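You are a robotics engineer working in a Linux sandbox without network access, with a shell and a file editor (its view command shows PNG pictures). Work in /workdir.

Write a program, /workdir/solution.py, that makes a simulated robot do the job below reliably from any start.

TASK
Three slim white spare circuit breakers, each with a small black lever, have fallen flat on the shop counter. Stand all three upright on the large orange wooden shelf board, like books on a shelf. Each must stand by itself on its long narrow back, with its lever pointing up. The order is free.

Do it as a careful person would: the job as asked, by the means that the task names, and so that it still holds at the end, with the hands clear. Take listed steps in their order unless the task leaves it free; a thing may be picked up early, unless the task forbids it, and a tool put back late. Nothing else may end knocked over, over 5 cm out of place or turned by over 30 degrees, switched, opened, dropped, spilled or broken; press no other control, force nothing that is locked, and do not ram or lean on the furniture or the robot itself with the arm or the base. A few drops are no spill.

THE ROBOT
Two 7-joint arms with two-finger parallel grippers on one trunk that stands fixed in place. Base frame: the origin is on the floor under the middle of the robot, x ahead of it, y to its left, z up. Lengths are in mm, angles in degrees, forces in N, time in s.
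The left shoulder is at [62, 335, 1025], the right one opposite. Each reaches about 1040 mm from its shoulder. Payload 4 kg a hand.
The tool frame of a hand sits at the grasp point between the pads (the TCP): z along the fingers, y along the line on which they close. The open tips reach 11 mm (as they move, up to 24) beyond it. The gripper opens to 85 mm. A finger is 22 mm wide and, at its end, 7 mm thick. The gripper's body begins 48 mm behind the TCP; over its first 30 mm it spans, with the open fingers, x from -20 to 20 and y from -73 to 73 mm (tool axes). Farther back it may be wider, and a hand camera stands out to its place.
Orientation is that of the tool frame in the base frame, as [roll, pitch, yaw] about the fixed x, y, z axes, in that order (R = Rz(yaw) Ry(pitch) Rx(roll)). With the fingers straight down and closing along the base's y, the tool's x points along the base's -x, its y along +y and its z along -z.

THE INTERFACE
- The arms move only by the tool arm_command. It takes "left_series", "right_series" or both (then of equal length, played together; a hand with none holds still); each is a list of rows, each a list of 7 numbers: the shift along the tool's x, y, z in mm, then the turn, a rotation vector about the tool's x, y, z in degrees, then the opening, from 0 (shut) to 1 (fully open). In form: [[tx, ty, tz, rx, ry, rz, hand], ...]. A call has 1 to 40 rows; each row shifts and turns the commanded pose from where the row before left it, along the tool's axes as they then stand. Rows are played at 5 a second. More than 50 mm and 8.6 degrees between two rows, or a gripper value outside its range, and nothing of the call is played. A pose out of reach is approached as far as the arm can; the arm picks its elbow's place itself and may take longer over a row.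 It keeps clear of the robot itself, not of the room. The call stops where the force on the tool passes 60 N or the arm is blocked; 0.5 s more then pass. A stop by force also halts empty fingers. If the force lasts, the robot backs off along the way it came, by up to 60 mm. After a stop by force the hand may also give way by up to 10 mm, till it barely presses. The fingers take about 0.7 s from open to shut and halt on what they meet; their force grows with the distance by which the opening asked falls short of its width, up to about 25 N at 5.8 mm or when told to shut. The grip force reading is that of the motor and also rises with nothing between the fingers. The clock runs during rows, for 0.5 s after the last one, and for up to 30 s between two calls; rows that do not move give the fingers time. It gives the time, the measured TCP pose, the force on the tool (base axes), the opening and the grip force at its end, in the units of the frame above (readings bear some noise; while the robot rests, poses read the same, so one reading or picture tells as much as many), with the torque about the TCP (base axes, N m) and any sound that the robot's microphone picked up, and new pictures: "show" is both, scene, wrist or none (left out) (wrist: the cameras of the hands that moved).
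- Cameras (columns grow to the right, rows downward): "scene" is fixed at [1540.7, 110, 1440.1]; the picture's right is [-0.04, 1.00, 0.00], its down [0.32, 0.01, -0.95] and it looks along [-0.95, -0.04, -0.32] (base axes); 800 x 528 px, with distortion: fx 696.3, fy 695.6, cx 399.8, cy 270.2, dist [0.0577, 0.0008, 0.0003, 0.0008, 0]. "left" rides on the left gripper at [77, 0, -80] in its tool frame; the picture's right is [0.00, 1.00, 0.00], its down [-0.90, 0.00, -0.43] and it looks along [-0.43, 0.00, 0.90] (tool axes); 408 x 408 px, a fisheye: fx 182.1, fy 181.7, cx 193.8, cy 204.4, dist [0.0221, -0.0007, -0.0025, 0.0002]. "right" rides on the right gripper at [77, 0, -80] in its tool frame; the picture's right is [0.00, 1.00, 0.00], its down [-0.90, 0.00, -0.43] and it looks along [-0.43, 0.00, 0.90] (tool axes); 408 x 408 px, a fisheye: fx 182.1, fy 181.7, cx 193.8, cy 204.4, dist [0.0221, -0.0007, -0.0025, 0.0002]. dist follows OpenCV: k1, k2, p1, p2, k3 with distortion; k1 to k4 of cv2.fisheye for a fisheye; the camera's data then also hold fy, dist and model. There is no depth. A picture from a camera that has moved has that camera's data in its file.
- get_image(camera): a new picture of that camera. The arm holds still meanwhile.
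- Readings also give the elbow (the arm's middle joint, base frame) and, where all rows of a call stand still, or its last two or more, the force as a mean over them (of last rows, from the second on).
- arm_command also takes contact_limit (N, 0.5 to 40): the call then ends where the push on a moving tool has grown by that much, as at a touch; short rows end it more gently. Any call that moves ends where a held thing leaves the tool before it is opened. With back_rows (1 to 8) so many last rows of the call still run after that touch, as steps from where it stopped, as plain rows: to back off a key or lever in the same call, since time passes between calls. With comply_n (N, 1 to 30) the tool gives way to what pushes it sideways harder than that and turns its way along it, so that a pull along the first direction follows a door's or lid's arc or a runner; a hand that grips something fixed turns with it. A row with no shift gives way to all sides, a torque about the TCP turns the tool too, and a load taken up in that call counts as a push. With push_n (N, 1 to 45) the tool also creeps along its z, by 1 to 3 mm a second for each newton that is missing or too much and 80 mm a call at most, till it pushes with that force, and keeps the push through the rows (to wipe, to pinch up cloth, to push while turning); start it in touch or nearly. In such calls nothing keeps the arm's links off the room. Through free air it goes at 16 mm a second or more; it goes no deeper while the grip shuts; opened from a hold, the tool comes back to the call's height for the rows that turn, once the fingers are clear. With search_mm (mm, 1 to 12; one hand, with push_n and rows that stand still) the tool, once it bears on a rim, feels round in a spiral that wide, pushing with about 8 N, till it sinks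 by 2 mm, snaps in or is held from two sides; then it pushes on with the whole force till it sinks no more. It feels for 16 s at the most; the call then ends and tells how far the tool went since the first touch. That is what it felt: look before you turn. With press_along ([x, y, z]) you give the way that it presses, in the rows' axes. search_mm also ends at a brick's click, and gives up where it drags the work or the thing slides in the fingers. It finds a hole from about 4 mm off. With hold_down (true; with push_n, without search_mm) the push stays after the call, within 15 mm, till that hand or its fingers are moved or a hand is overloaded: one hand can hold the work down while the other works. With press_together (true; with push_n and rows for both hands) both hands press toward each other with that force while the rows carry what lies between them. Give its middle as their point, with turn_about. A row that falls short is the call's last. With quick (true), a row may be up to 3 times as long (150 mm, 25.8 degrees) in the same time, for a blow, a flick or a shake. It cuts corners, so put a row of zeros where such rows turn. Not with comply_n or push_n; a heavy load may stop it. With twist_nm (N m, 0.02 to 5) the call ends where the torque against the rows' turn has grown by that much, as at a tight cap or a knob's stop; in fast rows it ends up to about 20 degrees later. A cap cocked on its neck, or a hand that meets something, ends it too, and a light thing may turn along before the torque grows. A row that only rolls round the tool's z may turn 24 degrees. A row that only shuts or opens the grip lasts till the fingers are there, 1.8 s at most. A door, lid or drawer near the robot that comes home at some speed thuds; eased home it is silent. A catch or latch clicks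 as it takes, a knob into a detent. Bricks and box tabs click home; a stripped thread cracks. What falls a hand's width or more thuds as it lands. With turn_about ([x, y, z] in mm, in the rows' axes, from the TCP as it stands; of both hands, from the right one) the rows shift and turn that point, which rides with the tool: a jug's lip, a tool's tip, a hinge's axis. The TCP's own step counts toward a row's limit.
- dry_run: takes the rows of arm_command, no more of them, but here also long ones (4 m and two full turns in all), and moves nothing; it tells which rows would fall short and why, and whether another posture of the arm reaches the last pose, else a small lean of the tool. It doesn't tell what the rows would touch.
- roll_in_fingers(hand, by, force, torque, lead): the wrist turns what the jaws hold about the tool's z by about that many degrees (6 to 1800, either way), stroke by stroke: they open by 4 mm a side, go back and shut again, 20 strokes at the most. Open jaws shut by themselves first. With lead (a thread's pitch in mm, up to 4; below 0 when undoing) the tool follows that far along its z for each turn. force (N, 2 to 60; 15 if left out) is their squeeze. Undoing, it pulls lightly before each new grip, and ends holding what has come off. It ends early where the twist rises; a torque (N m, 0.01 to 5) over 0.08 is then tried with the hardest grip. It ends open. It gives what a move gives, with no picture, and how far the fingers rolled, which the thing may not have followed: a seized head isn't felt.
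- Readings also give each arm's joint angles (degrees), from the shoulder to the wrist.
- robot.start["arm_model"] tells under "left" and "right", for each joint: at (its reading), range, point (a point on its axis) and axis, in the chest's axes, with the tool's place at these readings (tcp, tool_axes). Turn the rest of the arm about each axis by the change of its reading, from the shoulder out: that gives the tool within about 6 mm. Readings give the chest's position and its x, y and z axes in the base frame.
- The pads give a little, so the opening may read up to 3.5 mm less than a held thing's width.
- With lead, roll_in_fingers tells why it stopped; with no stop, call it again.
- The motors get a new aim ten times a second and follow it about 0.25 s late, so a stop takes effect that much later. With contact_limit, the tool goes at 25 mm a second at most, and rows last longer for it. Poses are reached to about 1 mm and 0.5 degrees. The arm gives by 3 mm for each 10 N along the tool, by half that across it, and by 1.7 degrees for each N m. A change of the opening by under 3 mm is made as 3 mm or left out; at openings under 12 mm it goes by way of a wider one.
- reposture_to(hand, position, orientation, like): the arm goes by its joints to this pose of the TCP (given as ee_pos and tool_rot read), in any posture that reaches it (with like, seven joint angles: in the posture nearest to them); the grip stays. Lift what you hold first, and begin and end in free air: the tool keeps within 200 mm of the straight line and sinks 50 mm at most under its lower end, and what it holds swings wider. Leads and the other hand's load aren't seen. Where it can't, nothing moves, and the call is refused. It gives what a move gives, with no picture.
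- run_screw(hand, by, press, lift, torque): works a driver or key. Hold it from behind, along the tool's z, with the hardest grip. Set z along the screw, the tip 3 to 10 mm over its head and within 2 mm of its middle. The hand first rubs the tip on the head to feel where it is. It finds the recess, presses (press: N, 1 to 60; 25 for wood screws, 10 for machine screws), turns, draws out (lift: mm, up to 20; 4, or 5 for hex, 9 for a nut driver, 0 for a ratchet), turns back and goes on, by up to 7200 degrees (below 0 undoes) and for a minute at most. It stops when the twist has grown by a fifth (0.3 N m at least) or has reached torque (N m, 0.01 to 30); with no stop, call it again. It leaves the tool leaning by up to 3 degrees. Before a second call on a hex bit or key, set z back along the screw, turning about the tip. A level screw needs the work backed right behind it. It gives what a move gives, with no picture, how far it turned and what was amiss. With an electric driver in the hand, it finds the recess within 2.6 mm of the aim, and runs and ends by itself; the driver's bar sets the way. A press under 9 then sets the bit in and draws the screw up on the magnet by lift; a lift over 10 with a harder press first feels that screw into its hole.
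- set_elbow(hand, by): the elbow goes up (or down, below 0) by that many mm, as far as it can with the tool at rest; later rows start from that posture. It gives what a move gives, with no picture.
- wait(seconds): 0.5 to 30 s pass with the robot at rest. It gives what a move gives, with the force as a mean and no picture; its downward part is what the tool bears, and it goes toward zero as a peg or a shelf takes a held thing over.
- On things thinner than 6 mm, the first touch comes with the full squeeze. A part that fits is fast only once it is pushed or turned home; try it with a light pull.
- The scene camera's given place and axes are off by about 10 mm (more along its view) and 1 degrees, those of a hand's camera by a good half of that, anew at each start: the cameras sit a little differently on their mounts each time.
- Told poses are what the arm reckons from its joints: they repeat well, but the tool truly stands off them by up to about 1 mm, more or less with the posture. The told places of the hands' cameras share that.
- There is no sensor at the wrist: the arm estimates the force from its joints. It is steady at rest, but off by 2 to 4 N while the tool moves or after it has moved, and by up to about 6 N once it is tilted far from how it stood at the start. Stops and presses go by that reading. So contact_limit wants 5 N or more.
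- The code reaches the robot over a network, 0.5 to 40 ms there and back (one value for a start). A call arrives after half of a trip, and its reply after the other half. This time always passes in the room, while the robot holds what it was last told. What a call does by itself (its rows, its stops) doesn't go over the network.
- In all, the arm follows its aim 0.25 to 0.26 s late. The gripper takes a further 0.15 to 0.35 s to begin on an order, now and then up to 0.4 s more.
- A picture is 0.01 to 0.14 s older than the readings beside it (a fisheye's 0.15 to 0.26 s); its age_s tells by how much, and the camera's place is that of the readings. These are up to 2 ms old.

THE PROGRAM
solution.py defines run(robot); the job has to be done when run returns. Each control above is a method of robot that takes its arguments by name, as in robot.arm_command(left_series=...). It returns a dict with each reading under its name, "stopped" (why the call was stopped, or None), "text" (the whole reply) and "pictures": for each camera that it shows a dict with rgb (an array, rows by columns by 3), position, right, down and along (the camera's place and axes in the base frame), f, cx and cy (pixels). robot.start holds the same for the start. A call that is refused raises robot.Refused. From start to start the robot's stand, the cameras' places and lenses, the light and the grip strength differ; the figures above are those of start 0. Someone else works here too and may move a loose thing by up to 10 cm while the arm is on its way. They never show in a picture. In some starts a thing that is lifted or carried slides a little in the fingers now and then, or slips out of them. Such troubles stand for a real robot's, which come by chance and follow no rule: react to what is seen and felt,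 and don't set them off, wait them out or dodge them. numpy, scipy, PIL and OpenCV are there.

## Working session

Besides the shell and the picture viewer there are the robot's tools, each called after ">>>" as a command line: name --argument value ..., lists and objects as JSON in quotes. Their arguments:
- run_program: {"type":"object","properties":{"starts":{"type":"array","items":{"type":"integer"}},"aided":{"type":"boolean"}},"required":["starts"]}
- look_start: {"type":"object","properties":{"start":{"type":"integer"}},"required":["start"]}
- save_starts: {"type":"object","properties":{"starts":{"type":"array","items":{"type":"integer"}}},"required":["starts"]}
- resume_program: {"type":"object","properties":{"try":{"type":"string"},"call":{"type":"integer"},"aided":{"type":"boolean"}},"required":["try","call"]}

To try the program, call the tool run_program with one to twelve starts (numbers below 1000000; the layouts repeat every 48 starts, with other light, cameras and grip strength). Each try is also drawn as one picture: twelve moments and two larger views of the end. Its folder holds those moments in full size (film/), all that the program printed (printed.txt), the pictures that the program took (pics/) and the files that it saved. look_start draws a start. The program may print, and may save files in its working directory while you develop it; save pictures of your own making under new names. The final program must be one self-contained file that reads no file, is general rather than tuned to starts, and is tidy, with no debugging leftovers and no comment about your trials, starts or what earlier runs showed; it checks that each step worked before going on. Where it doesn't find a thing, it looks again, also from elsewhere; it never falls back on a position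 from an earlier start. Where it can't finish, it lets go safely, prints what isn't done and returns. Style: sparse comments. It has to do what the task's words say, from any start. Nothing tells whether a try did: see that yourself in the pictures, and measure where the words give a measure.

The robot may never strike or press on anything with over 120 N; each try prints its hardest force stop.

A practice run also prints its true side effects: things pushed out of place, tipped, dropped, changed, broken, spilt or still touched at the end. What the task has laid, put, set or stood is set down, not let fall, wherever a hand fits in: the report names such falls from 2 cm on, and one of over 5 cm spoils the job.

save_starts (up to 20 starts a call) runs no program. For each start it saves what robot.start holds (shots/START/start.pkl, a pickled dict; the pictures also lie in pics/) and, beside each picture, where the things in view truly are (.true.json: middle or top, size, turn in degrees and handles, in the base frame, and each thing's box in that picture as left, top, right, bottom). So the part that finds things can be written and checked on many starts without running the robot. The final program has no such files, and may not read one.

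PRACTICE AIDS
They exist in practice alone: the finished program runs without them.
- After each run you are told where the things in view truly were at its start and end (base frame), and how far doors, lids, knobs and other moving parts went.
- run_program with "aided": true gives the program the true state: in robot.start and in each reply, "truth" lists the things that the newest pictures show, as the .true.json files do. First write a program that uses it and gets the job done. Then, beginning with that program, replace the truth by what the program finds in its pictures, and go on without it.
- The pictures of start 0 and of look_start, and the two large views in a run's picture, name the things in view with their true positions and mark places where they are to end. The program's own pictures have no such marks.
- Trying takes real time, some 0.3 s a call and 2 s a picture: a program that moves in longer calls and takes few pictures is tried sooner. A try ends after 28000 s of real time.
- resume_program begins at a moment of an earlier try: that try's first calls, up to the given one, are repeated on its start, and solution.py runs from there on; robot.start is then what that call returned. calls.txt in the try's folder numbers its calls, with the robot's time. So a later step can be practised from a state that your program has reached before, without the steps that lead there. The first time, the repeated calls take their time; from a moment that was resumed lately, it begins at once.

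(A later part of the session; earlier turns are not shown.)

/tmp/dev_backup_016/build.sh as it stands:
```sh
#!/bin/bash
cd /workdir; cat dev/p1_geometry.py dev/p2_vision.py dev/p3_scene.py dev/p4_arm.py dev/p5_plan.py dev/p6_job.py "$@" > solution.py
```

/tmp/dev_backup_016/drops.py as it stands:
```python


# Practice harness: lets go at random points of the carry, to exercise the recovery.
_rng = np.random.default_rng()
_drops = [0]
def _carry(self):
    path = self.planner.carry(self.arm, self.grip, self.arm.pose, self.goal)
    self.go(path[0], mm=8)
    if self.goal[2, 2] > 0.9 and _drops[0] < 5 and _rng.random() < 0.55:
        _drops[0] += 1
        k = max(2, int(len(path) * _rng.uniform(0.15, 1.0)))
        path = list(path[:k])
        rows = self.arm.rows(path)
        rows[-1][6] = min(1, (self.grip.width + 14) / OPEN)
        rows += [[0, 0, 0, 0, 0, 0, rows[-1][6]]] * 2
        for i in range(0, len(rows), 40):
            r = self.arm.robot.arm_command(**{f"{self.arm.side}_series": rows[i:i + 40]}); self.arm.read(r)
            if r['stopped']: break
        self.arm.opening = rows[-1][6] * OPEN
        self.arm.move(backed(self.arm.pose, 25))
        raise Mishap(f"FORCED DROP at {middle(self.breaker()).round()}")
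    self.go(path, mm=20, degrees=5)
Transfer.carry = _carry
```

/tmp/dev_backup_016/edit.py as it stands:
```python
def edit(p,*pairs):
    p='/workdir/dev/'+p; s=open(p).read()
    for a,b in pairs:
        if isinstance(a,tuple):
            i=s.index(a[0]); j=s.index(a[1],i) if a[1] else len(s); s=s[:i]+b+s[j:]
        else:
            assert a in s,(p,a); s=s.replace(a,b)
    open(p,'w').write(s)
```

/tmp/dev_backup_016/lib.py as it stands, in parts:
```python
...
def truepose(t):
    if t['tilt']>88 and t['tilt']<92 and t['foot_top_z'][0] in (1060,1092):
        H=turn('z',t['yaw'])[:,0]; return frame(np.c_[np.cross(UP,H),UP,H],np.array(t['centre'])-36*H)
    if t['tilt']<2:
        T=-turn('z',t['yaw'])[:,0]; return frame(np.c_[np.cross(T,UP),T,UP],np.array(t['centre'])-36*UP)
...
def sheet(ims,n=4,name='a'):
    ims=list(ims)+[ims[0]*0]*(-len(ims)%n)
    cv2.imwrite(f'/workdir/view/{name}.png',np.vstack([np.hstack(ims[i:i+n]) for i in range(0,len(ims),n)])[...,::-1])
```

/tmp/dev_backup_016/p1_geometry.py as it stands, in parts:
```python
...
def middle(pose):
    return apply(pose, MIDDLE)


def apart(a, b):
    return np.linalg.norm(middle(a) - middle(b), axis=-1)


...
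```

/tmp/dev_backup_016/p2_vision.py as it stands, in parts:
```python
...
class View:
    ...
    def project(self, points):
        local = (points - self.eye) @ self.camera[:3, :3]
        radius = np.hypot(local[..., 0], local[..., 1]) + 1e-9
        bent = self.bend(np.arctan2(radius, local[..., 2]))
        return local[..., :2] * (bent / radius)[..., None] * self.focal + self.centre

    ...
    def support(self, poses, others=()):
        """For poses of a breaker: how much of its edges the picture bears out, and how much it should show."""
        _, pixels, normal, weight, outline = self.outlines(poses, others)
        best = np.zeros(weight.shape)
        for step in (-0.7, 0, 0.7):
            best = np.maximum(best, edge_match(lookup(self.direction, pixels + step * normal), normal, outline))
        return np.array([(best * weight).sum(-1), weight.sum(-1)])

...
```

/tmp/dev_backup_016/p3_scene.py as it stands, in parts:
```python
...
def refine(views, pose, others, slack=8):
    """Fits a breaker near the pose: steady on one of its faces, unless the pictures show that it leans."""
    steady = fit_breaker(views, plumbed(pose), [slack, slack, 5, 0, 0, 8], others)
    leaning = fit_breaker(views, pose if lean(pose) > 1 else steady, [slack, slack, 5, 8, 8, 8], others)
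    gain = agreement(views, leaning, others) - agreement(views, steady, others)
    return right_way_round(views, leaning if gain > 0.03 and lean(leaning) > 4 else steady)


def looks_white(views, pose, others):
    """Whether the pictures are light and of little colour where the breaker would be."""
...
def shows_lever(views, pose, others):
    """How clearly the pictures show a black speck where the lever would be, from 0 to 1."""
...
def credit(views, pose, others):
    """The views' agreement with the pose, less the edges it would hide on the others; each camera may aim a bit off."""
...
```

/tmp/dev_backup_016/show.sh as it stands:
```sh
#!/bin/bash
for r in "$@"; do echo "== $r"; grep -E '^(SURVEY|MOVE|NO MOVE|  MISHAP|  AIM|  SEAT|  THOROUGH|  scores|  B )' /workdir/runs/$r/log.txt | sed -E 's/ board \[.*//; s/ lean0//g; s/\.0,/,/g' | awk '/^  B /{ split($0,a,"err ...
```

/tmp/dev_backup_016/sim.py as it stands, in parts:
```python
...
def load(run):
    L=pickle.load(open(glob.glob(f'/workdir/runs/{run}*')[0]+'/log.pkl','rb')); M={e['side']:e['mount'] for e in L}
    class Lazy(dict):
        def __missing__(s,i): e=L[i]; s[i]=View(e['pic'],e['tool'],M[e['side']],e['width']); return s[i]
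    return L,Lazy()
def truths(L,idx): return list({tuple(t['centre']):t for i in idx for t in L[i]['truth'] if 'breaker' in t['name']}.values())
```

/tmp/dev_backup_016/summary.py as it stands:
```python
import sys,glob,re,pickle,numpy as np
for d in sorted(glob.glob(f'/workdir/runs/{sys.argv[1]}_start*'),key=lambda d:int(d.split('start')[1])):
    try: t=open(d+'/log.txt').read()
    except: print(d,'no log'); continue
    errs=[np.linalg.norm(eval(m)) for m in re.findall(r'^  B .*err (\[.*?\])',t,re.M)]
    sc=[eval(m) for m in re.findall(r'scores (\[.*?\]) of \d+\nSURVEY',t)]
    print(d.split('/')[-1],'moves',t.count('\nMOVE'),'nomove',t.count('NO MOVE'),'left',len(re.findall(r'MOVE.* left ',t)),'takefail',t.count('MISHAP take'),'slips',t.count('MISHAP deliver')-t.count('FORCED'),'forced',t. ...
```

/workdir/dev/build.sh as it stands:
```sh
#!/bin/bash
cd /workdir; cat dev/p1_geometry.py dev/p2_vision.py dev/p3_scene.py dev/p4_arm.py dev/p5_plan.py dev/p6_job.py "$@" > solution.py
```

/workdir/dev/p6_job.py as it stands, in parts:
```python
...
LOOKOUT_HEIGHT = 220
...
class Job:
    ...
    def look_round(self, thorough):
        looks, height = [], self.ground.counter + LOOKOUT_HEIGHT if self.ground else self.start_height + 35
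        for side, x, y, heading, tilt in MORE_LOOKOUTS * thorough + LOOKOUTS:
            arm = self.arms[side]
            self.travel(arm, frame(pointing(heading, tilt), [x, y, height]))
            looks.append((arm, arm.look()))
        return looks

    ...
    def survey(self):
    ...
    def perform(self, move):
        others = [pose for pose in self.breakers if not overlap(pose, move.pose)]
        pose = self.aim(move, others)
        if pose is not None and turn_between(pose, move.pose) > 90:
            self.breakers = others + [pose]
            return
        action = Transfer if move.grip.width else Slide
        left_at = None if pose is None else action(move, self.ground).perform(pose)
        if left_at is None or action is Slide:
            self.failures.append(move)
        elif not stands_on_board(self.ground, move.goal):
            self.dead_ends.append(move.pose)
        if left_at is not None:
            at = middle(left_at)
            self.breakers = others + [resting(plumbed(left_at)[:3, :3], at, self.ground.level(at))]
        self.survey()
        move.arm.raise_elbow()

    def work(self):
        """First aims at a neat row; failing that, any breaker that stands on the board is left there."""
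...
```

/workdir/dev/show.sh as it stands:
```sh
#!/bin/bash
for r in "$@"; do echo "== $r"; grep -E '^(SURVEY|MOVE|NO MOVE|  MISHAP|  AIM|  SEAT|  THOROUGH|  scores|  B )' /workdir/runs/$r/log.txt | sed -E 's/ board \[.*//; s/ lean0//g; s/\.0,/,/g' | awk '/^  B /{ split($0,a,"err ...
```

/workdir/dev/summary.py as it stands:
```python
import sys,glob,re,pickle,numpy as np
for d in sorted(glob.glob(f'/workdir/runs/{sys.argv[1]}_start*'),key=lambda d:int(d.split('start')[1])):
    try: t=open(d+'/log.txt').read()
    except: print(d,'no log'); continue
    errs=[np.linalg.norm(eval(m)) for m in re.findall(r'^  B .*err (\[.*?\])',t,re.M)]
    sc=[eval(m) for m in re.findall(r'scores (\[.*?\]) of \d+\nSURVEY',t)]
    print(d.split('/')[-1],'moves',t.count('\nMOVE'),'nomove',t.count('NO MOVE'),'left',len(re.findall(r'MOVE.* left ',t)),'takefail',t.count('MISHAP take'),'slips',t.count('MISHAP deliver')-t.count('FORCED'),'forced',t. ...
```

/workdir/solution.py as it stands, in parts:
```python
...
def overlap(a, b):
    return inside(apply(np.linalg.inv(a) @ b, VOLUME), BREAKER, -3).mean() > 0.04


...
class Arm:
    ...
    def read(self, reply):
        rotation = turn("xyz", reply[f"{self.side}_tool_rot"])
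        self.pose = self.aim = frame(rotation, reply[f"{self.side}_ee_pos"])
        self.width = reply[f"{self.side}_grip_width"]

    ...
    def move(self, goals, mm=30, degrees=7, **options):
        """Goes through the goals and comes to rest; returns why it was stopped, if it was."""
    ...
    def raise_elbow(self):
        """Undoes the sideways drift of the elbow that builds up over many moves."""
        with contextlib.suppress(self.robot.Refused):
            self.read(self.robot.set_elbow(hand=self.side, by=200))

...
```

```bash
cd /workdir && cat > /tmp/e.py <<'EOF'
exec(open('/workdir/dev/edit.py').read())
edit('p6_job.py',
('''        self.survey()
        move.arm.raise_elbow()
''','''        self.survey()
        self.failures = [failed for failed in self.failures if any(overlap(failed.pose, at) for at in self.breakers)]
        move.arm.raise_elbow()
'''),
('''        looks, height = [], self.ground.counter + LOOKOUT_HEIGHT if self.ground else self.start_height + 35
''','''        height = self.ground.counter + LOOKOUT_HEIGHT if self.ground else self.start_height + 35
        looks = []
'''))
EOF
python /tmp/e.py && dev/build.sh dev/debug.py dev/drops.py && python -c "exec(open('solution.py').read())" && awk 'length>120' dev/p[1-6]_*.py
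```

```text
(no output)
```

>>> run_program --starts '[33,34,40,41,42,43,45,46]' --aided true

```text
start 33: the program ran to its end; ended at 874 s after 368 calls; force stops 0; side effects: none; picture: runs/017_start33/film.png
truly, at the start (base frame, mm): spare breaker middle [800.0, -106.0, 1069.0], turned -90.0 degrees; veneered shelf board middle [748.0, 305.0, 1084.0], turned -130.0 degrees; spare breaker middle [750.0, -246.0, 1069.0], turned -90.0 degrees; spare breaker middle [600.0, -286.0, 1069.0], turned -90.0 degrees; drill bit middle [548.0, 123.0, 1063.0], turned -160.0 degrees; screw case middle [514.0, -47.0, 1074.0], turned -130.0 degrees; drill bit middle [611.0, 75.0, 1063.0], turned -130.0 degrees; bit pack middle [643.0, -56.0, 1065.0], turned -125.0 degrees; wire coil middle [545.0, -525.0, 1085.0], turned -70.0 degrees
truly, at the end (base frame, mm): spare breaker middle [704.0, 258.0, 1128.0], turned 50.0 degrees; veneered shelf board middle [747.0, 306.0, 1084.0], turned -130.0 degrees; spare breaker middle [665.0, 209.0, 1128.0], turned 50.0 degrees; spare breaker middle [685.0, 233.0, 1128.0], turned 50.0 degrees; screw bag middle [539.0, 532.0, 1080.0], turned -125.0 degrees; wall plug bag middle [683.0, 535.0, 1107.0], turned -130.0 degrees; screw case middle [514.0, -47.0, 1074.0], turned -130.0 degrees; bit pack middle [643.0, -56.0, 1065.0], turned -125.0 degrees; plywood offcut middle [746.0, 317.0, 1068.0], turned -132.0 degrees; first bar clamp release middle [626.0, 652.0, 1072.0], slid to -0.0 (shut 0.0, open 5.0); first bar clamp jaw middle [613.0, 691.0, 1072.0], slid to 0.0 (shut -44.0, open 130.0); wire coil middle [545.0, -525.0, 1085.0], turned -70.0 degrees; bar clamp middle [614.0, 651.0, 1072.0],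 turned -152.0 degrees; drill bit middle [548.0, 123.0, 1063.0], turned -160.0 degrees; drill bit middle [611.0, 75.0, 1063.0], turned -130.0 degrees; carpenter pencil middle [500.0, 735.0, 1063.0], turned -102.0 degrees
truly, parts that move: first bar clamp release slides from 0 (shut) to 5 (open) mm: -0 at the start, -0 to -0 on the way, -0 at the end; first bar clamp jaw slides from -44 (shut) to 130 (open) mm: 0 at the start, 0 to 0 on the way, 0 at the end; first bar clamp trigger turns from 0 (shut) to 20 (open) degrees: -0 at the start, -0 to -0 on the way, -0 at the end
All three breakers stand on the board.

start 34: the program ran to its end; ended at 665 s after 244 calls; force stops 0; side effects: none; picture: runs/017_start34/film.png
truly, at the start (base frame, mm): spare breaker middle [800.0, -106.0, 1069.0], turned -90.0 degrees; veneered shelf board middle [748.0, 305.0, 1084.0], turned -130.0 degrees; spare breaker middle [750.0, -246.0, 1069.0], turned -90.0 degrees; spare breaker middle [600.0, -286.0, 1069.0], turned -90.0 degrees; screw case middle [514.0, -47.0, 1074.0], turned -130.0 degrees; drill bit middle [548.0, 123.0, 1063.0], turned -160.0 degrees; drill bit middle [611.0, 75.0, 1063.0], turned -130.0 degrees; bit pack middle [643.0, -56.0, 1065.0], turned -125.0 degrees; wire coil middle [545.0, -525.0, 1085.0], turned -70.0 degrees
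truly, at the end (base frame, mm): spare breaker middle [544.0, 413.0, 1069.0], turned 120.0 degrees; veneered shelf board middle [748.0, 305.0, 1084.0], turned -130.0 degrees; spare breaker middle [684.0, 230.0, 1128.0], turned 50.0 degrees; spare breaker middle [705.0, 255.0, 1128.0], turned 50.0 degrees; screw bag middle [539.0, 532.0, 1080.0], turned -125.0 degrees; wall plug bag middle [683.0, 535.0, 1107.0], turned -130.0 degrees; screw case middle [514.0, -47.0, 1074.0], turned -130.0 degrees; bit pack middle [643.0, -56.0, 1065.0], turned -125.0 degrees; plywood offcut middle [746.0, 317.0, 1068.0], turned -132.0 degrees; first bar clamp release middle [626.0, 652.0, 1072.0], slid to -0.0 (shut 0.0, open 5.0); first bar clamp jaw middle [613.0, 691.0, 1072.0], slid to 0.0 (shut -44.0, open 130.0); wire coil middle [545.0, -525.0, 1085.0], turned -70.0 degrees; bar clamp middle [614.0, 651.0, 1072.0], turned -152.0 degrees; drill bit middle [622.0, 66.0, 1063.0], turned -136.0 degrees; drill bit middle [547.0, 126.0, 1063.0], turned -159.0 degrees; first bar clamp trigger middle [611.0, 745.0, 1072.0], turned to -0.0 degrees (shut 0.0, open 20.0)
truly, parts that move: first bar clamp release slides from 0 (shut) to 5 (open) mm: -0 at the start, -0 to -0 on the way, -0 at the end; first bar clamp jaw slides from -44 (shut) to 130 (open) mm: 0 at the start, 0 to 0 on the way, 0 at the end; first bar clamp trigger turns from 0 (shut) to 20 (open) degrees: -0 at the start, -0 to -0 on the way, -0 at the end
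Not done: only 2 of 3 breakers stand on the board (2 are in sight).

start 40: the program ran to its end; ended at 400 s after 176 calls; force stops 0; side effects: none; picture: runs/017_start40/film.png
truly, at the start (base frame, mm): spare breaker middle [800.0, -106.0, 1069.0], turned -90.0 degrees; veneered shelf board middle [748.0, 305.0, 1084.0], turned -130.0 degrees; spare breaker middle [750.0, -246.0, 1069.0], turned -90.0 degrees; spare breaker middle [600.0, -286.0, 1069.0], turned -90.0 degrees; drill bit middle [548.0, 123.0, 1063.0], turned -160.0 degrees; screw case middle [514.0, -47.0, 1074.0], turned -130.0 degrees; drill bit middle [611.0, 75.0, 1063.0], turned -130.0 degrees; bit pack middle [643.0, -56.0, 1065.0], turned -125.0 degrees; wire coil middle [545.0, -525.0, 1085.0], turned -70.0 degrees
truly, at the end (base frame, mm): spare breaker middle [666.0, 211.0, 1128.0], turned 50.0 degrees; veneered shelf board middle [748.0, 305.0, 1084.0], turned -130.0 degrees; spare breaker middle [686.0, 234.0, 1128.0], turned 50.0 degrees; spare breaker middle [706.0, 257.0, 1128.0], turned 51.0 degrees; screw bag middle [539.0, 532.0, 1080.0], turned -125.0 degrees; wall plug bag middle [683.0, 535.0, 1107.0], turned -130.0 degrees; screw case middle [514.0, -47.0, 1074.0], turned -130.0 degrees; bit pack middle [643.0, -56.0, 1065.0], turned -125.0 degrees; first bar clamp release middle [626.0, 652.0, 1072.0], slid to -0.0 (shut 0.0, open 5.0); first bar clamp jaw middle [613.0, 691.0, 1072.0], slid to 0.0 (shut -44.0, open 130.0); wire coil middle [545.0, -525.0, 1085.0], turned -70.0 degrees; bar clamp middle [614.0, 651.0, 1072.0], turned -152.0 degrees; drill bit middle [548.0, 123.0, 1063.0], turned -160.0 degrees; carpenter pencil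 middle [500.0, 735.0, 1063.0], turned -102.0 degrees; drill bit middle [611.0, 75.0, 1063.0], turned -130.0 degrees; tool belt middle [864.0, 604.0, 1122.0], turned -132.0 degrees
truly, parts that move: first bar clamp release slides from 0 (shut) to 5 (open) mm: -0 at the start, -0 to -0 on the way, -0 at the end; first bar clamp jaw slides from -44 (shut) to 130 (open) mm: 0 at the start, 0 to 0 on the way, 0 at the end; first bar clamp trigger turns from 0 (shut) to 20 (open) degrees: -0 at the start, -0 to -0 on the way, -0 at the end
All three breakers stand on the board.

start 41: the program ran to its end; ended at 425 s after 189 calls; force stops 0; side effects: none; picture: runs/017_start41/film.png
truly, at the start (base frame, mm): spare breaker middle [800.0, -106.0, 1069.0], turned -90.0 degrees; veneered shelf board middle [748.0, 305.0, 1084.0], turned -130.0 degrees; spare breaker middle [750.0, -246.0, 1069.0], turned -90.0 degrees; spare breaker middle [600.0, -286.0, 1069.0], turned -90.0 degrees; drill bit middle [548.0, 123.0, 1063.0], turned -160.0 degrees; screw case middle [514.0, -47.0, 1074.0], turned -130.0 degrees; drill bit middle [611.0, 75.0, 1063.0], turned -130.0 degrees; bit pack middle [643.0, -56.0, 1065.0], turned -125.0 degrees; wire coil middle [545.0, -525.0, 1085.0], turned -70.0 degrees
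truly, at the end (base frame, mm): spare breaker middle [668.0, 206.0, 1128.0], turned 50.0 degrees; veneered shelf board middle [748.0, 305.0, 1084.0], turned -130.0 degrees; spare breaker middle [688.0, 231.0, 1128.0], turned 50.0 degrees; spare breaker middle [706.0, 255.0, 1128.0], turned 50.0 degrees; screw bag middle [539.0, 532.0, 1080.0], turned -125.0 degrees; wall plug bag middle [683.0, 535.0, 1107.0], turned -130.0 degrees; screw case middle [514.0, -47.0, 1074.0], turned -130.0 degrees; bit pack middle [643.0, -56.0, 1065.0], turned -125.0 degrees; plywood offcut middle [746.0, 317.0, 1068.0], turned -132.0 degrees; first bar clamp release middle [626.0, 652.0, 1072.0], slid to -0.0 (shut 0.0, open 5.0); first bar clamp jaw middle [613.0, 691.0, 1072.0], slid to 0.0 (shut -44.0, open 130.0); wire coil middle [545.0, -525.0, 1085.0], turned -70.0 degrees; bar clamp middle [614.0, 651.0, 1072.0], turned -152.0 degrees; drill bit middle [548.0, 123.0, 1063.0], turned -160.0 degrees; drill bit middle [611.0, 75.0, 1063.0], turned -130.0 degrees; carpenter pencil middle [500.0, 735.0, 1063.0], turned -102.0 degrees
truly, parts that move: first bar clamp release slides from 0 (shut) to 5 (open) mm: -0 at the start, -0 to -0 on the way, -0 at the end; first bar clamp jaw slides from -44 (shut) to 130 (open) mm: 0 at the start, 0 to 0 on the way, 0 at the end; first bar clamp trigger turns from 0 (shut) to 20 (open) degrees: -0 at the start, -0 to -0 on the way, -0 at the end
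All three breakers stand on the board.

start 42: the program ran to its end; ended at 276 s after 121 calls; force stops 0; side effects: none; picture: runs/017_start42/film.png
truly, at the start (base frame, mm): spare breaker middle [800.0, -106.0, 1069.0], turned -90.0 degrees; veneered shelf board middle [748.0, 305.0, 1084.0], turned -130.0 degrees; spare breaker middle [750.0, -246.0, 1069.0], turned -90.0 degrees; spare breaker middle [600.0, -286.0, 1069.0], turned -90.0 degrees; drill bit middle [548.0, 123.0, 1063.0], turned -160.0 degrees; screw case middle [514.0, -47.0, 1074.0], turned -130.0 degrees; drill bit middle [611.0, 75.0, 1063.0], turned -130.0 degrees; bit pack middle [643.0, -56.0, 1065.0], turned -125.0 degrees; wire coil middle [545.0, -525.0, 1085.0], turned -70.0 degrees
truly, at the end (base frame, mm): spare breaker middle [668.0, 208.0, 1128.0], turned 50.0 degrees; veneered shelf board middle [748.0, 305.0, 1084.0], turned -130.0 degrees; spare breaker middle [685.0, 232.0, 1128.0], turned 51.0 degrees; spare breaker middle [705.0, 257.0, 1128.0], turned 50.0 degrees; screw bag middle [539.0, 532.0, 1080.0], turned -125.0 degrees; wall plug bag middle [683.0, 535.0, 1107.0], turned -130.0 degrees; screw case middle [514.0, -47.0, 1074.0], turned -130.0 degrees; bit pack middle [643.0, -56.0, 1065.0], turned -125.0 degrees; plywood offcut middle [746.0, 317.0, 1068.0], turned -132.0 degrees; first bar clamp release middle [626.0, 652.0, 1072.0], slid to -0.0 (shut 0.0, open 5.0); first bar clamp jaw middle [613.0, 691.0, 1072.0], slid to 0.0 (shut -44.0, open 130.0); wire coil middle [545.0, -525.0, 1085.0], turned -70.0 degrees; bar clamp middle [614.0, 651.0, 1072.0], turned -152.0 degrees; drill bit middle [548.0, 123.0, 1063.0],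 turned -160.0 degrees; drill bit middle [611.0, 75.0, 1063.0], turned -130.0 degrees; carpenter pencil middle [500.0, 735.0, 1063.0], turned -102.0 degrees
truly, parts that move: first bar clamp release slides from 0 (shut) to 5 (open) mm: -0 at the start, -0 to -0 on the way, -0 at the end; first bar clamp jaw slides from -44 (shut) to 130 (open) mm: 0 at the start, 0 to 0 on the way, 0 at the end; first bar clamp trigger turns from 0 (shut) to 20 (open) degrees: -0 at the start, -0 to -0 on the way, -0 at the end
All three breakers stand on the board.

start 43: the program ran to its end; ended at 350 s after 122 calls; force stops 0; side effects: none; picture: runs/017_start43/film.png
truly, at the start (base frame, mm): spare breaker middle [800.0, -106.0, 1069.0], turned -90.0 degrees; veneered shelf board middle [748.0, 305.0, 1084.0], turned -130.0 degrees; spare breaker middle [750.0, -246.0, 1069.0], turned -90.0 degrees; spare breaker middle [600.0, -286.0, 1069.0], turned -90.0 degrees; drill bit middle [548.0, 123.0, 1063.0], turned -160.0 degrees; screw case middle [514.0, -47.0, 1074.0], turned -130.0 degrees; drill bit middle [611.0, 75.0, 1063.0], turned -130.0 degrees; bit pack middle [643.0, -56.0, 1065.0], turned -125.0 degrees; wire coil middle [545.0, -525.0, 1085.0], turned -70.0 degrees
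truly, at the end (base frame, mm): spare breaker middle [686.0, 232.0, 1128.0], turned 50.0 degrees; veneered shelf board middle [748.0, 305.0, 1084.0], turned -130.0 degrees; spare breaker middle [786.0, -2.0, 1096.0], turned 42.0 degrees; spare breaker middle [707.0, 256.0, 1128.0], turned 50.0 degrees; screw bag middle [539.0, 532.0, 1080.0], turned -125.0 degrees; wall plug bag middle [683.0, 535.0, 1107.0], turned -130.0 degrees; screw case middle [514.0, -47.0, 1074.0], turned -130.0 degrees; bit pack middle [643.0, -56.0, 1065.0], turned -125.0 degrees; plywood offcut middle [746.0, 317.0, 1068.0], turned -132.0 degrees; first bar clamp release middle [626.0, 652.0, 1072.0], slid to -0.0 (shut 0.0, open 5.0); first bar clamp jaw middle [613.0, 691.0, 1072.0], slid to 0.0 (shut -44.0, open 130.0); wire coil middle [545.0, -525.0, 1085.0], turned -70.0 degrees; bar clamp middle [614.0, 651.0, 1072.0], turned -152.0 degrees; drill bit middle [548.0, 123.0, 1063.0], turned -160.0 degrees; carpenter pencil middle [500.0, 735.0, 1063.0], turned -102.0 degrees; drill bit middle [611.0, 75.0, 1063.0], turned -130.0 degrees
truly, parts that move: first bar clamp release slides from 0 (shut) to 5 (open) mm: -0 at the start, -0 to -0 on the way, -0 at the end; first bar clamp jaw slides from -44 (shut) to 130 (open) mm: 0 at the start, 0 to 0 on the way, 0 at the end; first bar clamp trigger turns from 0 (shut) to 20 (open) degrees: -0 at the start, -0 to -0 on the way, -0 at the end
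Not done: only 2 of 3 breakers stand on the board (3 are in sight).

start 45: the program ran to its end; ended at 448 s after 191 calls; force stops 0; side effects: none; picture: runs/017_start45/film.png
truly, at the start (base frame, mm): spare breaker middle [800.0, -106.0, 1069.0], turned -90.0 degrees; veneered shelf board middle [748.0, 305.0, 1084.0], turned -130.0 degrees; spare breaker middle [750.0, -246.0, 1069.0], turned -90.0 degrees; spare breaker middle [600.0, -286.0, 1069.0], turned -90.0 degrees; screw case middle [514.0, -47.0, 1074.0], turned -130.0 degrees; drill bit middle [548.0, 123.0, 1063.0], turned -160.0 degrees; drill bit middle [611.0, 75.0, 1063.0], turned -130.0 degrees; bit pack middle [643.0, -56.0, 1065.0], turned -125.0 degrees; wire coil middle [545.0, -525.0, 1085.0], turned -70.0 degrees
truly, at the end (base frame, mm): spare breaker middle [658.0, 187.0, 1128.0], turned -131.0 degrees; veneered shelf board middle [748.0, 305.0, 1084.0], turned -130.0 degrees; spare breaker middle [678.0, 211.0, 1128.0], turned 51.0 degrees; spare breaker middle [707.0, 257.0, 1128.0], turned 50.0 degrees; screw bag middle [539.0, 532.0, 1080.0], turned -125.0 degrees; wall plug bag middle [683.0, 535.0, 1107.0], turned -130.0 degrees; screw case middle [514.0, -47.0, 1074.0], turned -130.0 degrees; bit pack middle [643.0, -56.0, 1065.0], turned -125.0 degrees; first bar clamp release middle [626.0, 652.0, 1072.0], slid to -0.0 (shut 0.0, open 5.0); first bar clamp jaw middle [613.0, 691.0, 1072.0], slid to 0.0 (shut -44.0, open 130.0); wire coil middle [545.0, -525.0, 1085.0], turned -70.0 degrees; bar clamp middle [614.0, 651.0, 1072.0], turned -152.0 degrees; drill bit middle [548.0, 123.0, 1063.0], turned -160.0 degrees; drill bit middle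 [611.0, 75.0, 1063.0], turned -130.0 degrees; carpenter pencil middle [500.0, 735.0, 1063.0], turned -102.0 degrees; first bar clamp trigger middle [611.0, 745.0, 1072.0], turned to -0.0 degrees (shut 0.0, open 20.0)
truly, parts that move: first bar clamp release slides from 0 (shut) to 5 (open) mm: -0 at the start, -0 to -0 on the way, -0 at the end; first bar clamp jaw slides from -44 (shut) to 130 (open) mm: 0 at the start, 0 to 0 on the way, 0 at the end; first bar clamp trigger turns from 0 (shut) to 20 (open) degrees: -0 at the start, -0 to -0 on the way, -0 at the end
All three breakers stand on the board.

start 46: the program ran to its end; ended at 719 s after 220 calls; force stops 0; side effects: none; picture: runs/017_start46/film.png
truly, at the start (base frame, mm): spare breaker middle [800.0, -106.0, 1069.0], turned -90.0 degrees; veneered shelf board middle [748.0, 305.0, 1084.0], turned -130.0 degrees; spare breaker middle [750.0, -246.0, 1069.0], turned -90.0 degrees; spare breaker middle [600.0, -286.0, 1069.0], turned -90.0 degrees; drill bit middle [548.0, 123.0, 1063.0], turned -160.0 degrees; screw case middle [514.0, -47.0, 1074.0], turned -130.0 degrees; drill bit middle [611.0, 75.0, 1063.0], turned -130.0 degrees; bit pack middle [643.0, -56.0, 1065.0], turned -125.0 degrees
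truly, at the end (base frame, mm): spare breaker middle [687.0, 231.0, 1128.0], turned 50.0 degrees; veneered shelf board middle [748.0, 305.0, 1084.0], turned -130.0 degrees; spare breaker middle [812.0, 22.0, 1096.0], turned 49.0 degrees; spare breaker middle [706.0, 256.0, 1128.0], turned 50.0 degrees; screw bag middle [539.0, 532.0, 1080.0], turned -125.0 degrees; wall plug bag middle [683.0, 535.0, 1107.0], turned -130.0 degrees; screw case middle [514.0, -47.0, 1074.0], turned -130.0 degrees; bit pack middle [643.0, -56.0, 1065.0], turned -125.0 degrees; first bar clamp release middle [626.0, 652.0, 1072.0], slid to -0.0 (shut 0.0, open 5.0); first bar clamp jaw middle [613.0, 691.0, 1072.0], slid to 0.0 (shut -44.0, open 130.0); wire coil middle [545.0, -525.0, 1085.0], turned -70.0 degrees; bar clamp middle [614.0, 651.0, 1072.0], turned -152.0 degrees; drill bit middle [548.0, 123.0, 1063.0], turned -160.0 degrees; drill bit middle [611.0, 75.0, 1063.0], turned -130.0 degrees; carpenter pencil middle [500.0, 735.0, 1063.0], turned -102.0 degrees; first bar clamp trigger middle [611.0, 745.0, 1072.0], turned to -0.0 degrees (shut 0.0, open 20.0)
truly, parts that move: first bar clamp release slides from 0 (shut) to 5 (open) mm: -0 at the start, -0 to -0 on the way, -0 at the end; first bar clamp jaw slides from -44 (shut) to 130 (open) mm: 0 at the start, 0 to 0 on the way, 0 at the end; first bar clamp trigger turns from 0 (shut) to 20 (open) degrees: -0 at the start, -0 to -0 on the way, -0 at the end
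Not done: only 2 of 3 breakers stand on the board (3 are in sight).
```

```bash
cd /workdir && python dev/summary.py 017; dev/show.sh 017_start43 | tail -32; dev/show.sh 017_start46 | tail -45
```

```text
017_start33 moves 21 nomove 0 left 4 takefail 0 slips 4 forced 4 aimfail 0 thorough 1 lean 2 bad 0 minscore 0.58 | All three breakers stand on the board.
017_start34 moves 11 nomove 2 left 2 takefail 0 slips 1 forced 2 aimfail 1 thorough 3 lean 1 bad 0 minscore 0.57 | Not done: only 2 of 3 breakers stand on the board (2 are in sight).
017_start40 moves 9 nomove 0 left 2 takefail 0 slips 1 forced 2 aimfail 0 thorough 0 lean 0 bad 0 minscore 0.67 | All three breakers stand on the board.
017_start41 moves 10 nomove 0 left 0 takefail 0 slips 1 forced 2 aimfail 0 thorough 0 lean 0 bad 0 minscore 0.65 | All three breakers stand on the board.
017_start42 moves 6 nomove 0 left 0 takefail 0 slips 1 forced 0 aimfail 0 thorough 0 lean 0 bad 0 minscore 0.71 | All three breakers stand on the board.
017_start43 moves 6 nomove 2 left 0 takefail 0 slips 0 forced 1 aimfail 0 thorough 0 lean 4 bad 0 minscore 0.56 | Not done: only 2 of 3 breakers stand on the board (3 are in sight).
017_start45 moves 10 nomove 0 left 1 takefail 0 slips 0 forced 5 aimfail 0 thorough 0 lean 0 bad 0 minscore 0.55 | All three breakers stand on the board.
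017_start46 moves 12 nomove 2 left 1 takefail 0 slips 2 forced 5 aimfail 1 thorough 0 lean 10 bad 0 minscore 0.58 | Not done: only 2 of 3 breakers stand on the board (3 are in sight).
SURVEY #17 2s counter 1061.6
MOVE 0s done1 c5.3 right w44 q1.3 tilt 30>60 cam -0.5>0.9 | flat+ [666.3, -216.6, 1070.6] h-106 b1061.6 > up+ [685.6, 231.5, 1122.0] h-130 b1092.0
  AIM #18 flat+ [666.2, -217, 1068.8] h-105 b1059.8 err [-0.3, 0.2, -0.2] true t90 y-106.0
  MISHAP deliver FORCED DROP at [ 716.   48. 1154.]
  scores [0.84, 0.78] of 3
  scores [0.84, 0.78, 0.44] of 61
  scores [0.84, 0.78, 0.57] of 119
SURVEY #21 45s counter 1061.6
  B end+ [782.6, 2.6, 1100.1] h-47 lean42 b1060.3 err [-0.3, 1.4, 0.1] true t132 y42.0
MOVE 3s done1 c10.7 right w45 q2.6 tilt 45>45 cam 0.7>0.7 | flat+ [799.4, -99.3, 1070.6] h-90 b1061.6 > flat+ [738, -144, 1070.6] h-120 b1061.6
  AIM #22 flat+ [800.3, -100.6, 1068.0] h-90 b1059.0 err [0.4, -0.6, -1.0] true t90 y-90.0
  scores [0.84, 0.83, 0.57] of 3
  scores [0.84, 0.83, 0.57] of 58
  scores [0.84, 0.83, 0.57] of 116
SURVEY #25 46s counter 1061.6
  B end+ [782.7, 2.3, 1100.2] h-47 lean42 b1060.4 err [-0.2, 1.1, 0.2] true t132 y42.0
MOVE 0s done1 c5.6 right w44 q1.3 tilt 30>60 cam -0.5>0.9 | flat+ [738, -144.1, 1070.6] h-120 b1061.6 > up+ [685.4, 231.9, 1122.0] h-130 b1092.0
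  AIM #26 flat+ [737.7, -145.1, 1068.5] h-120 b1059.5 err [-0.3, -0.2, -0.5] true t90 y-100.0
  SEAT #27 up+ [675.1, 218.2, 1139.9] h-130 b1109.9 err [-0.9, 0.2, -2.1] true t1 y50.0
  SEAT #28 up+ [685.7, 232.3, 1120.1] h-130 b1089.9 err [-0.3, 0.3, -1.9] true t1 y50.0
  scores [0.83, 0.75, 0.56] of 3
  scores [0.83, 0.75, 0.56] of 55
  scores [0.83, 0.75, 0.56] of 108
SURVEY #31 44s counter 1061.6
  B end+ [782.9, 2.6, 1100.3] h-48 lean42 b1060.4 err [-0.1, 1.3, 0.3] true t132 y42.0
NO MOVE
  scores [0.83, 0.75, 0.56] of 3
  scores [0.83, 0.75, 0.56] of 60
  scores [0.83, 0.75, 0.56] of 118
SURVEY #34 40s counter 1061.6
  B end+ [782.6, 2.7, 1100.3] h-47 lean42 b1060.4 err [-0.3, 1.4, 0.3] true t132 y42.0
NO MOVE
  scores [0.85, 0.84, 0.59] of 3
  scores [0.85, 0.84, 0.59] of 61
  scores [0.85, 0.84, 0.59] of 120
SURVEY #37 40s counter 1059.6
  B end+ [809.7, 26.6, 1100.3] h-40 lean42 b1060.4 err [1.2, 1.8, 0.3] true t132 y49.0
MOVE 0s done1 c5.6 right w44 q1.3 tilt 30>60 cam -0.5>0.9 | flat+ [739, -143.9, 1068.6] h-120 b1059.6 > up+ [685.8, 231.9, 1122.1] h-130 b1092.1
  AIM #38 flat+ [738, -145.4, 1068.0] h-120 b1059.0 err [-0, -0.6, -1.0] true t90 y-100.0
  MISHAP deliver FORCED DROP at [ 677.  164. 1153.]
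  scores [0.76, 0.58] of 3
  scores [0.76, 0.75, 0.58] of 66
  scores [0.76, 0.75, 0.59] of 128
SURVEY #41 44s counter 1059.6
  B end+ [809.8, 26.7, 1100.3] h-40 lean43 b1060.3 err [1.2, 1.8, 0.2] true t132 y49.0
MOVE 0s done1 c1.0 right w44 q1.0 tilt 60>60 cam 0.9>0.9 | up+ [689.3, 180, 1122.1] h-130 b1092.1 > up+ [685.1, 231.7, 1122.1] h-130 b1092.1
  AIM #42 up+ [688, 180.5, 1121.9] h-130 b1091.9 err [-1, 1.5, -0.1] true t0 y50.0
  MISHAP deliver FORCED DROP at [ 662.  181. 1153.]
  scores [0.78, 0.58] of 3
  scores [0.78, 0.74, 0.58] of 65
  scores [0.78, 0.74, 0.58] of 123
SURVEY #45 41s counter 1059.6
  B end+ [810.2, 26.7, 1100.4] h-40 lean42 b1060.5 err [1.6, 1.8, 0.4] true t132 y49.0
MOVE 0s done1 c1.0 right w44 q1.0 tilt 60>60 cam 0.9>0.9 | up+ [678.2, 195.7, 1122.1] h-130 b1092.1 > up+ [685.5, 232, 1122.1] h-130 b1092.1
  AIM #46 up+ [676.9, 196.6, 1121.6] h-130 b1091.6 err [-0.1, 1.6, -0.4] true t0 y51.0
  MISHAP deliver FORCED DROP at [ 659.  186. 1154.]
  scores [0.75, 0.58] of 3
  scores [0.75, 0.72, 0.58] of 66
  scores [0.75, 0.72, 0.58] of 126
SURVEY #49 42s counter 1059.6
  B end+ [809.8, 26.6, 1100.6] h-40 lean42 b1060.7 err [1.2, 1.7, 0.6] true t132 y49.0
MOVE 0s done1 c1.0 right w44 q1.0 tilt 60>60 cam 0.9>0.9 | up+ [672.5, 204.6, 1122.1] h-131 b1092.1 > up+ [685.4, 231.5, 1122.1] h-130 b1092.1
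  AIM #50 up+ [671.1, 205.7, 1121.6] h-130 b1091.6 err [-0.9, 1.7, -0.4] true t0 y50.0
  SEAT #51 up+ [672.5, 217.6, 1138.7] h-130 b1108.4 err [-1.4, 0.6, -1.3] true t1 y50.0
  SEAT #52 up+ [686.1, 231, 1120.8] h-130 lean1 b1090.6 err [-0.9, -0.1, -1.2] true t1 y50.0
  scores [0.82, 0.77, 0.59] of 3
  scores [0.82, 0.77, 0.59] of 61
  scores [0.82, 0.77, 0.59] of 119
SURVEY #55 44s counter 1059.6
  B end+ [809.9, 26.5, 1100.2] h-40 lean42 b1060.2 err [1.3, 1.6, 0.2] true t132 y49.0
NO MOVE
  scores [0.82, 0.78, 0.58] of 3
  scores [0.82, 0.78, 0.58] of 64
  scores [0.82, 0.78, 0.58] of 123
SURVEY #58 42s counter 1059.6
  B end+ [809.5, 26.7, 1100.5] h-40 lean42 b1060.6 err [0.9, 1.8, 0.5] true t132 y49.0
NO MOVE
```

```bash
cd /workdir && dev/show.sh 017_start34 | tail -75
```

```text
  scores [0.84, 0.83, 0.77] of 3
SURVEY #7 2s counter 1061.6
MOVE 1s done0 c5.3 right w44 q1.3 tilt 30>60 cam -0.5>0.9 | flat+ [619, -215.5, 1070.6] h-105 b1061.6 > up+ [705.1, 255.4, 1123.8] h-130 b1093.8
  AIM #8 flat+ [619.1, -215.3, 1067.7] h-106 b1058.7 err [0.4, 1, -1.3] true t90 y-105.0
  SEAT #9 up+ [692.3, 241.6, 1140.2] h-130 lean1 b1110.0 err [0.4, 0.7, -3.8] true t1 y50.0
  SEAT #10 up+ [705.7, 254.4, 1117.2] h-130 b1087.0 err [0.7, 0.4, -4.8] true t2 y50.0
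  scores [0.86, 0.82, 0.77] of 3
SURVEY #13 2s counter 1061.6
MOVE 3s done1 c8.7 right w65 q0.8 tilt 30>30 cam 0.5>0.5 | flat+ [750.7, -239.9, 1070.6] h-90 b1061.6 > flat+ [666, -216, 1070.6] h-105 b1061.6
  AIM #14 none ['[800, -106, 1069.0] y-90.0 t90 [1060, 1078.0]', '[696, -240, 1069.0] y-89.0 t90 [1060, 1078.0]', '[705, 254, 1128.0] y50.0 t0 [1092, 1164.0]']
  scores [0.86, 0.77] of 3
  scores [0.86, 0.77, 0.74] of 58
SURVEY #17 9s counter 1061.6
MOVE 3s done1 c8.7 right w65 q0.7 tilt 15>15 cam 0.3>0.3 | flat+ [696.9, -233.3, 1070.6] h-88 b1061.6 > flat+ [642, -216, 1070.6] h-105 b1061.6
  AIM #18 flat+ [696.7, -234.1, 1069.3] h-89 b1060.3 err [0.8, -0.1, 0.3] true t90 y-89.0
  scores [0.86, 0.86, 0.76] of 3
SURVEY #21 2s counter 1061.6
MOVE 0s done1 c5.3 right w44 q1.3 tilt 30>60 cam -0.5>0.9 | flat+ [641.6, -215.7, 1070.6] h-105 b1061.6 > up+ [684.4, 229.8, 1123.8] h-130 b1093.8
  AIM #22 flat+ [641.6, -215.8, 1068.0] h-105 b1059.0 err [1, -0.6, -1.0] true t90 y-105.0
  SEAT #23 up+ [672.7, 214.9, 1137.3] h-130 b1107.3 err [0.8, -0.1, -1.7] true t0 y50.0
  SEAT #24 up+ [684.2, 229.8, 1120.9] h-130 lean1 b1090.7 err [0.2, -0.3, -1.1] true t1 y50.0
  scores [0.83, 0.77, 0.77] of 3
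SURVEY #27 2s counter 1061.6
MOVE 1s done2 c8.7 right w65 q0.9 tilt 45>45 cam 0.7>0.7 | flat+ [800.9, -100, 1070.6] h-90 b1061.6 > flat+ [738, -144, 1070.6] h-105 b1061.6
  AIM #28 flat+ [799.5, -100.6, 1069.7] h-90 b1060.7 err [-0.4, -0.6, 0.7] true t90 y-90.0
  scores [0.84, 0.82, 0.78] of 3
SURVEY #31 2s counter 1061.6
MOVE 0s done2 c5.4 right w44 q1.3 tilt 45>45 cam -0.7>0.7 | flat+ [738.6, -143, 1070.6] h-105 b1061.6 > up+ [663.3, 205, 1123.8] h-130 b1093.8
  AIM #32 flat+ [738.8, -144.2, 1068.3] h-106 b1059.3 err [0.2, -1, -0.7] true t90 y-84.0
  MISHAP deliver FORCED DROP at [ 744.   35. 1154.]
  scores [0.82, 0.79] of 3
  scores [0.82, 0.79, 0.53] of 62
  scores [0.82, 0.79, 0.53] of 111
  THOROUGH
  scores [0.89, 0.82] of 3
  scores [0.89, 0.82, 0.57] of 63
  scores [0.89, 0.82, 0.57] of 116
SURVEY #42 145s counter 1061.6
MOVE 1s done2 c13.2 right w44 q1.7 tilt 45>45 cam 0.7>0.7 | flat+ [795.7, 70.2, 1070.6] h14 b1061.6 > flat+ [570, -264, 1070.6] h90 b1061.6
  AIM #43 flat+ [795.2, 69.1, 1069.7] h15 b1060.7 err [0, -0.4, 0.7] true t90 y14.0
  MISHAP deliver stopped in row 11 (right hand): the held thing left the tool; the commanded pose is now the measured one
  scores [0.82, 0.8] of 3
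  scores [0.82, 0.8, 0.73] of 60
SURVEY #46 9s counter 1061.6
MOVE 1s done2 c10.7 right w44 q1.7 tilt 45>45 cam 0.7>0.7 | flat+ [776.3, -34.6, 1070.6] h36 b1061.6 > flat+ [618, -216, 1070.6] h90 b1061.6
  AIM #47 flat+ [774.8, -35.5, 1069.8] h36 b1060.8 err [-0.4, -0.9, 0.8] true t90 y37.0
  scores [0.86, 0.82, 0.8] of 3
SURVEY #50 1s counter 1061.6
MOVE 0s done2 c5.5 left w44 q1.3 tilt 45>45 cam 0.7>-0.7 | flat+ [618.8, -215.8, 1070.6] h90 b1061.6 > up+ [663.5, 205.5, 1123.8] h-130 b1093.8
  AIM #51 flat+ [617.7, -216.6, 1069.6] h90 b1060.6 err [-0.3, -0.6, 0.6] true t90 y90.0
  MISHAP deliver FORCED DROP at [ 562.   78. 1135.]
  scores [0.82, 0.78] of 3
  scores [0.82, 0.78, 0.76] of 57
SURVEY #54 9s counter 1061.6
  B flat+ [605, 117.3, 1081.4] h58 lean22 b1060.4 err [1, 1, 0.6] true t66 y57.0
MOVE 2s done2 c10.9 left w65 q1.0 tilt 25>15 cam 0.2>0.3 | flat+ [605, 117.3, 1082.7] h58 lean22 b1061.6 > flat+ [546, 408, 1070.6] h120 b1061.6
  AIM #55 flat+ [604.8, 116.2, 1082.0] h57 lean25 b1061.2 err [0.7, -0.3, 1.5] true t66 y57.0
  scores [0.81, 0.81] of 3
  scores [0.81, 0.81, 0.46] of 60
  scores [0.81, 0.81, 0.46] of 108
  THOROUGH
  scores [0.88, 0.81] of 3
  scores [0.88, 0.81] of 58
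  scores [0.88, 0.81] of 109
SURVEY #65 137s counter 1061.6
NO MOVE
  scores [0.82, 0.78] of 2
  scores [0.82, 0.78] of 55
  scores [0.82, 0.78] of 102
  THOROUGH
  scores [0.88, 0.81] of 2
  scores [0.88, 0.81] of 56
  scores [0.88, 0.81] of 104
SURVEY #75 139s counter 1061.6
NO MOVE
```

```bash
cd /workdir && cat dev/lib.py; dev/build.sh; cat > dev/t28.py <<'EOF'
exec(open('dev/sim.py').read())
L,V=load('017_start34')
idx=list(range(55,65))
T=[t for t in truths(L,idx)]; print([(t['centre'],t['yaw']) for t in T])
t=[t for t in T if t['centre'][2]<1080][0]; P=truepose(t)
ims=[]
for i in idx[3:]:
    v=V[i]; f,e=v.support(P); print(i,L[i]['side'],v.eye.round(),'dist %.0f'%np.linalg.norm(v.eye-middle(P)),'support %.1f/%.1f'%(f,e),'white',looks_white([v],P,()),'lever %.2f'%shows_lever([v],P,()))
    im=v.rgb.clip(0,255).astype('u1').copy(); c=v.project(middle(P)[None])[0]; cv2.circle(im,tuple(c.round().astype(int).tolist()),34,(255,0,255),1); ims.append(im)
for sel in (idx[:3],idx[3:]):
    vs=[V[i] for i in sel]; R=refine(vs,P,()); print('credit',credit(vs,P,()),credit(vs,R,()),apart(P,R),looks_white(vs,P,()))
sheet(ims+[ims[0]*0],4)
EOF
python dev/t28.py
```

```text
import pickle,glob,sys,time
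exec(open('/workdir/dev/p1_geometry.py').read()); exec(open('/workdir/dev/p2_vision.py').read())
np.set_printoptions(precision=2,suppress=True,linewidth=170)
CAMERA_IN_TOOL = ([[0, -0.9025, -0.4305], [1, 0, 0], [0, -0.4305, 0.9025]], [77, 0, -80])
TOLD=frame(Rotation.from_matrix(CAMERA_IN_TOOL[0]).as_matrix(),CAMERA_IN_TOOL[1])
def mvec(m): return np.r_[m[:3,3]-TOLD[:3,3],Rotation.from_matrix(TOLD[:3,:3].T@m[:3,:3]).as_rotvec(degrees=True)]
def truepose(t):
    if t['tilt']>88 and t['tilt']<92 and t['foot_top_z'][0] in (1060,1092):
        H=turn('z',t['yaw'])[:,0]; return frame(np.c_[np.cross(UP,H),UP,H],np.array(t['centre'])-36*H)
    if t['tilt']<2:
        T=-turn('z',t['yaw'])[:,0]; return frame(np.c_[np.cross(T,UP),T,UP],np.array(t['centre'])-36*UP)
def draw(view,poses,centre=None,half=55,size=385,others=()):
    c=(view.project(middle(poses[0])) if centre is None else np.array(centre)).astype(int)-half; k=size/2/half
    im=cv2.warpAffine(view.picture['rgb'].astype('u1'),np.array([[k,0,(.5-c[0])*k-.5],[0,k,(.5-c[1])*k-.5]]),(size,size),flags=cv2.INTER_CUBIC)
    im=cv2.convertScaleAbs(im,alpha=1.3,beta=-10)
    for p,col in zip(poses,[(255,0,0),(0,255,0),(0,80,255),(255,255,0),(255,0,255)]*4):
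        _,u,n,w,o=view.outlines(p,others)
        for a in u[w>0]: cv2.circle(im,tuple(((a-c+.5)*k).astype(int)),1,col,-1)
    return im
def sheet(ims,n=4,name='a'):
    ims=list(ims)+[ims[0]*0]*(-len(ims)%n)
    cv2.imwrite(f'/workdir/view/{name}.png',np.vstack([np.hstack(ims[i:i+n]) for i in range(0,len(ims),n)])[...,::-1])
[([544.0, 413.0, 1069.0], 120.0), ([684.0, 230.0, 1128.0], 50.0), ([705.0, 255.0, 1128.0], 50.0)]
58 left [ 596.  185. 1381.] dist 387 support 9.7/13.9 white True lever 0.30
59 left [ 530.  399. 1369.] dist 301 support 34.4/43.6 white True lever 0.82
60 right [ 683. -155. 1375.] dist 655 support 0.0/4.0 white False lever 0.30
61 right [ 591. -414. 1367.] dist 876 support 0.0/0.0 white False lever 0.30
62 left [ 584.  412. 1383.] dist 316 support 31.2/41.0 white True lever 0.82
63 right [ 609.  -40. 1369.] dist 543 support 14.5/30.4 white True lever 0.30
64 right [ 604. -236. 1362.] dist 710 support 0.0/20.9 white False lever 0.30
credit 0.0 0.0 1.2815680032108479 False
credit 0.0 0.0 0.5036681330449554 False
```

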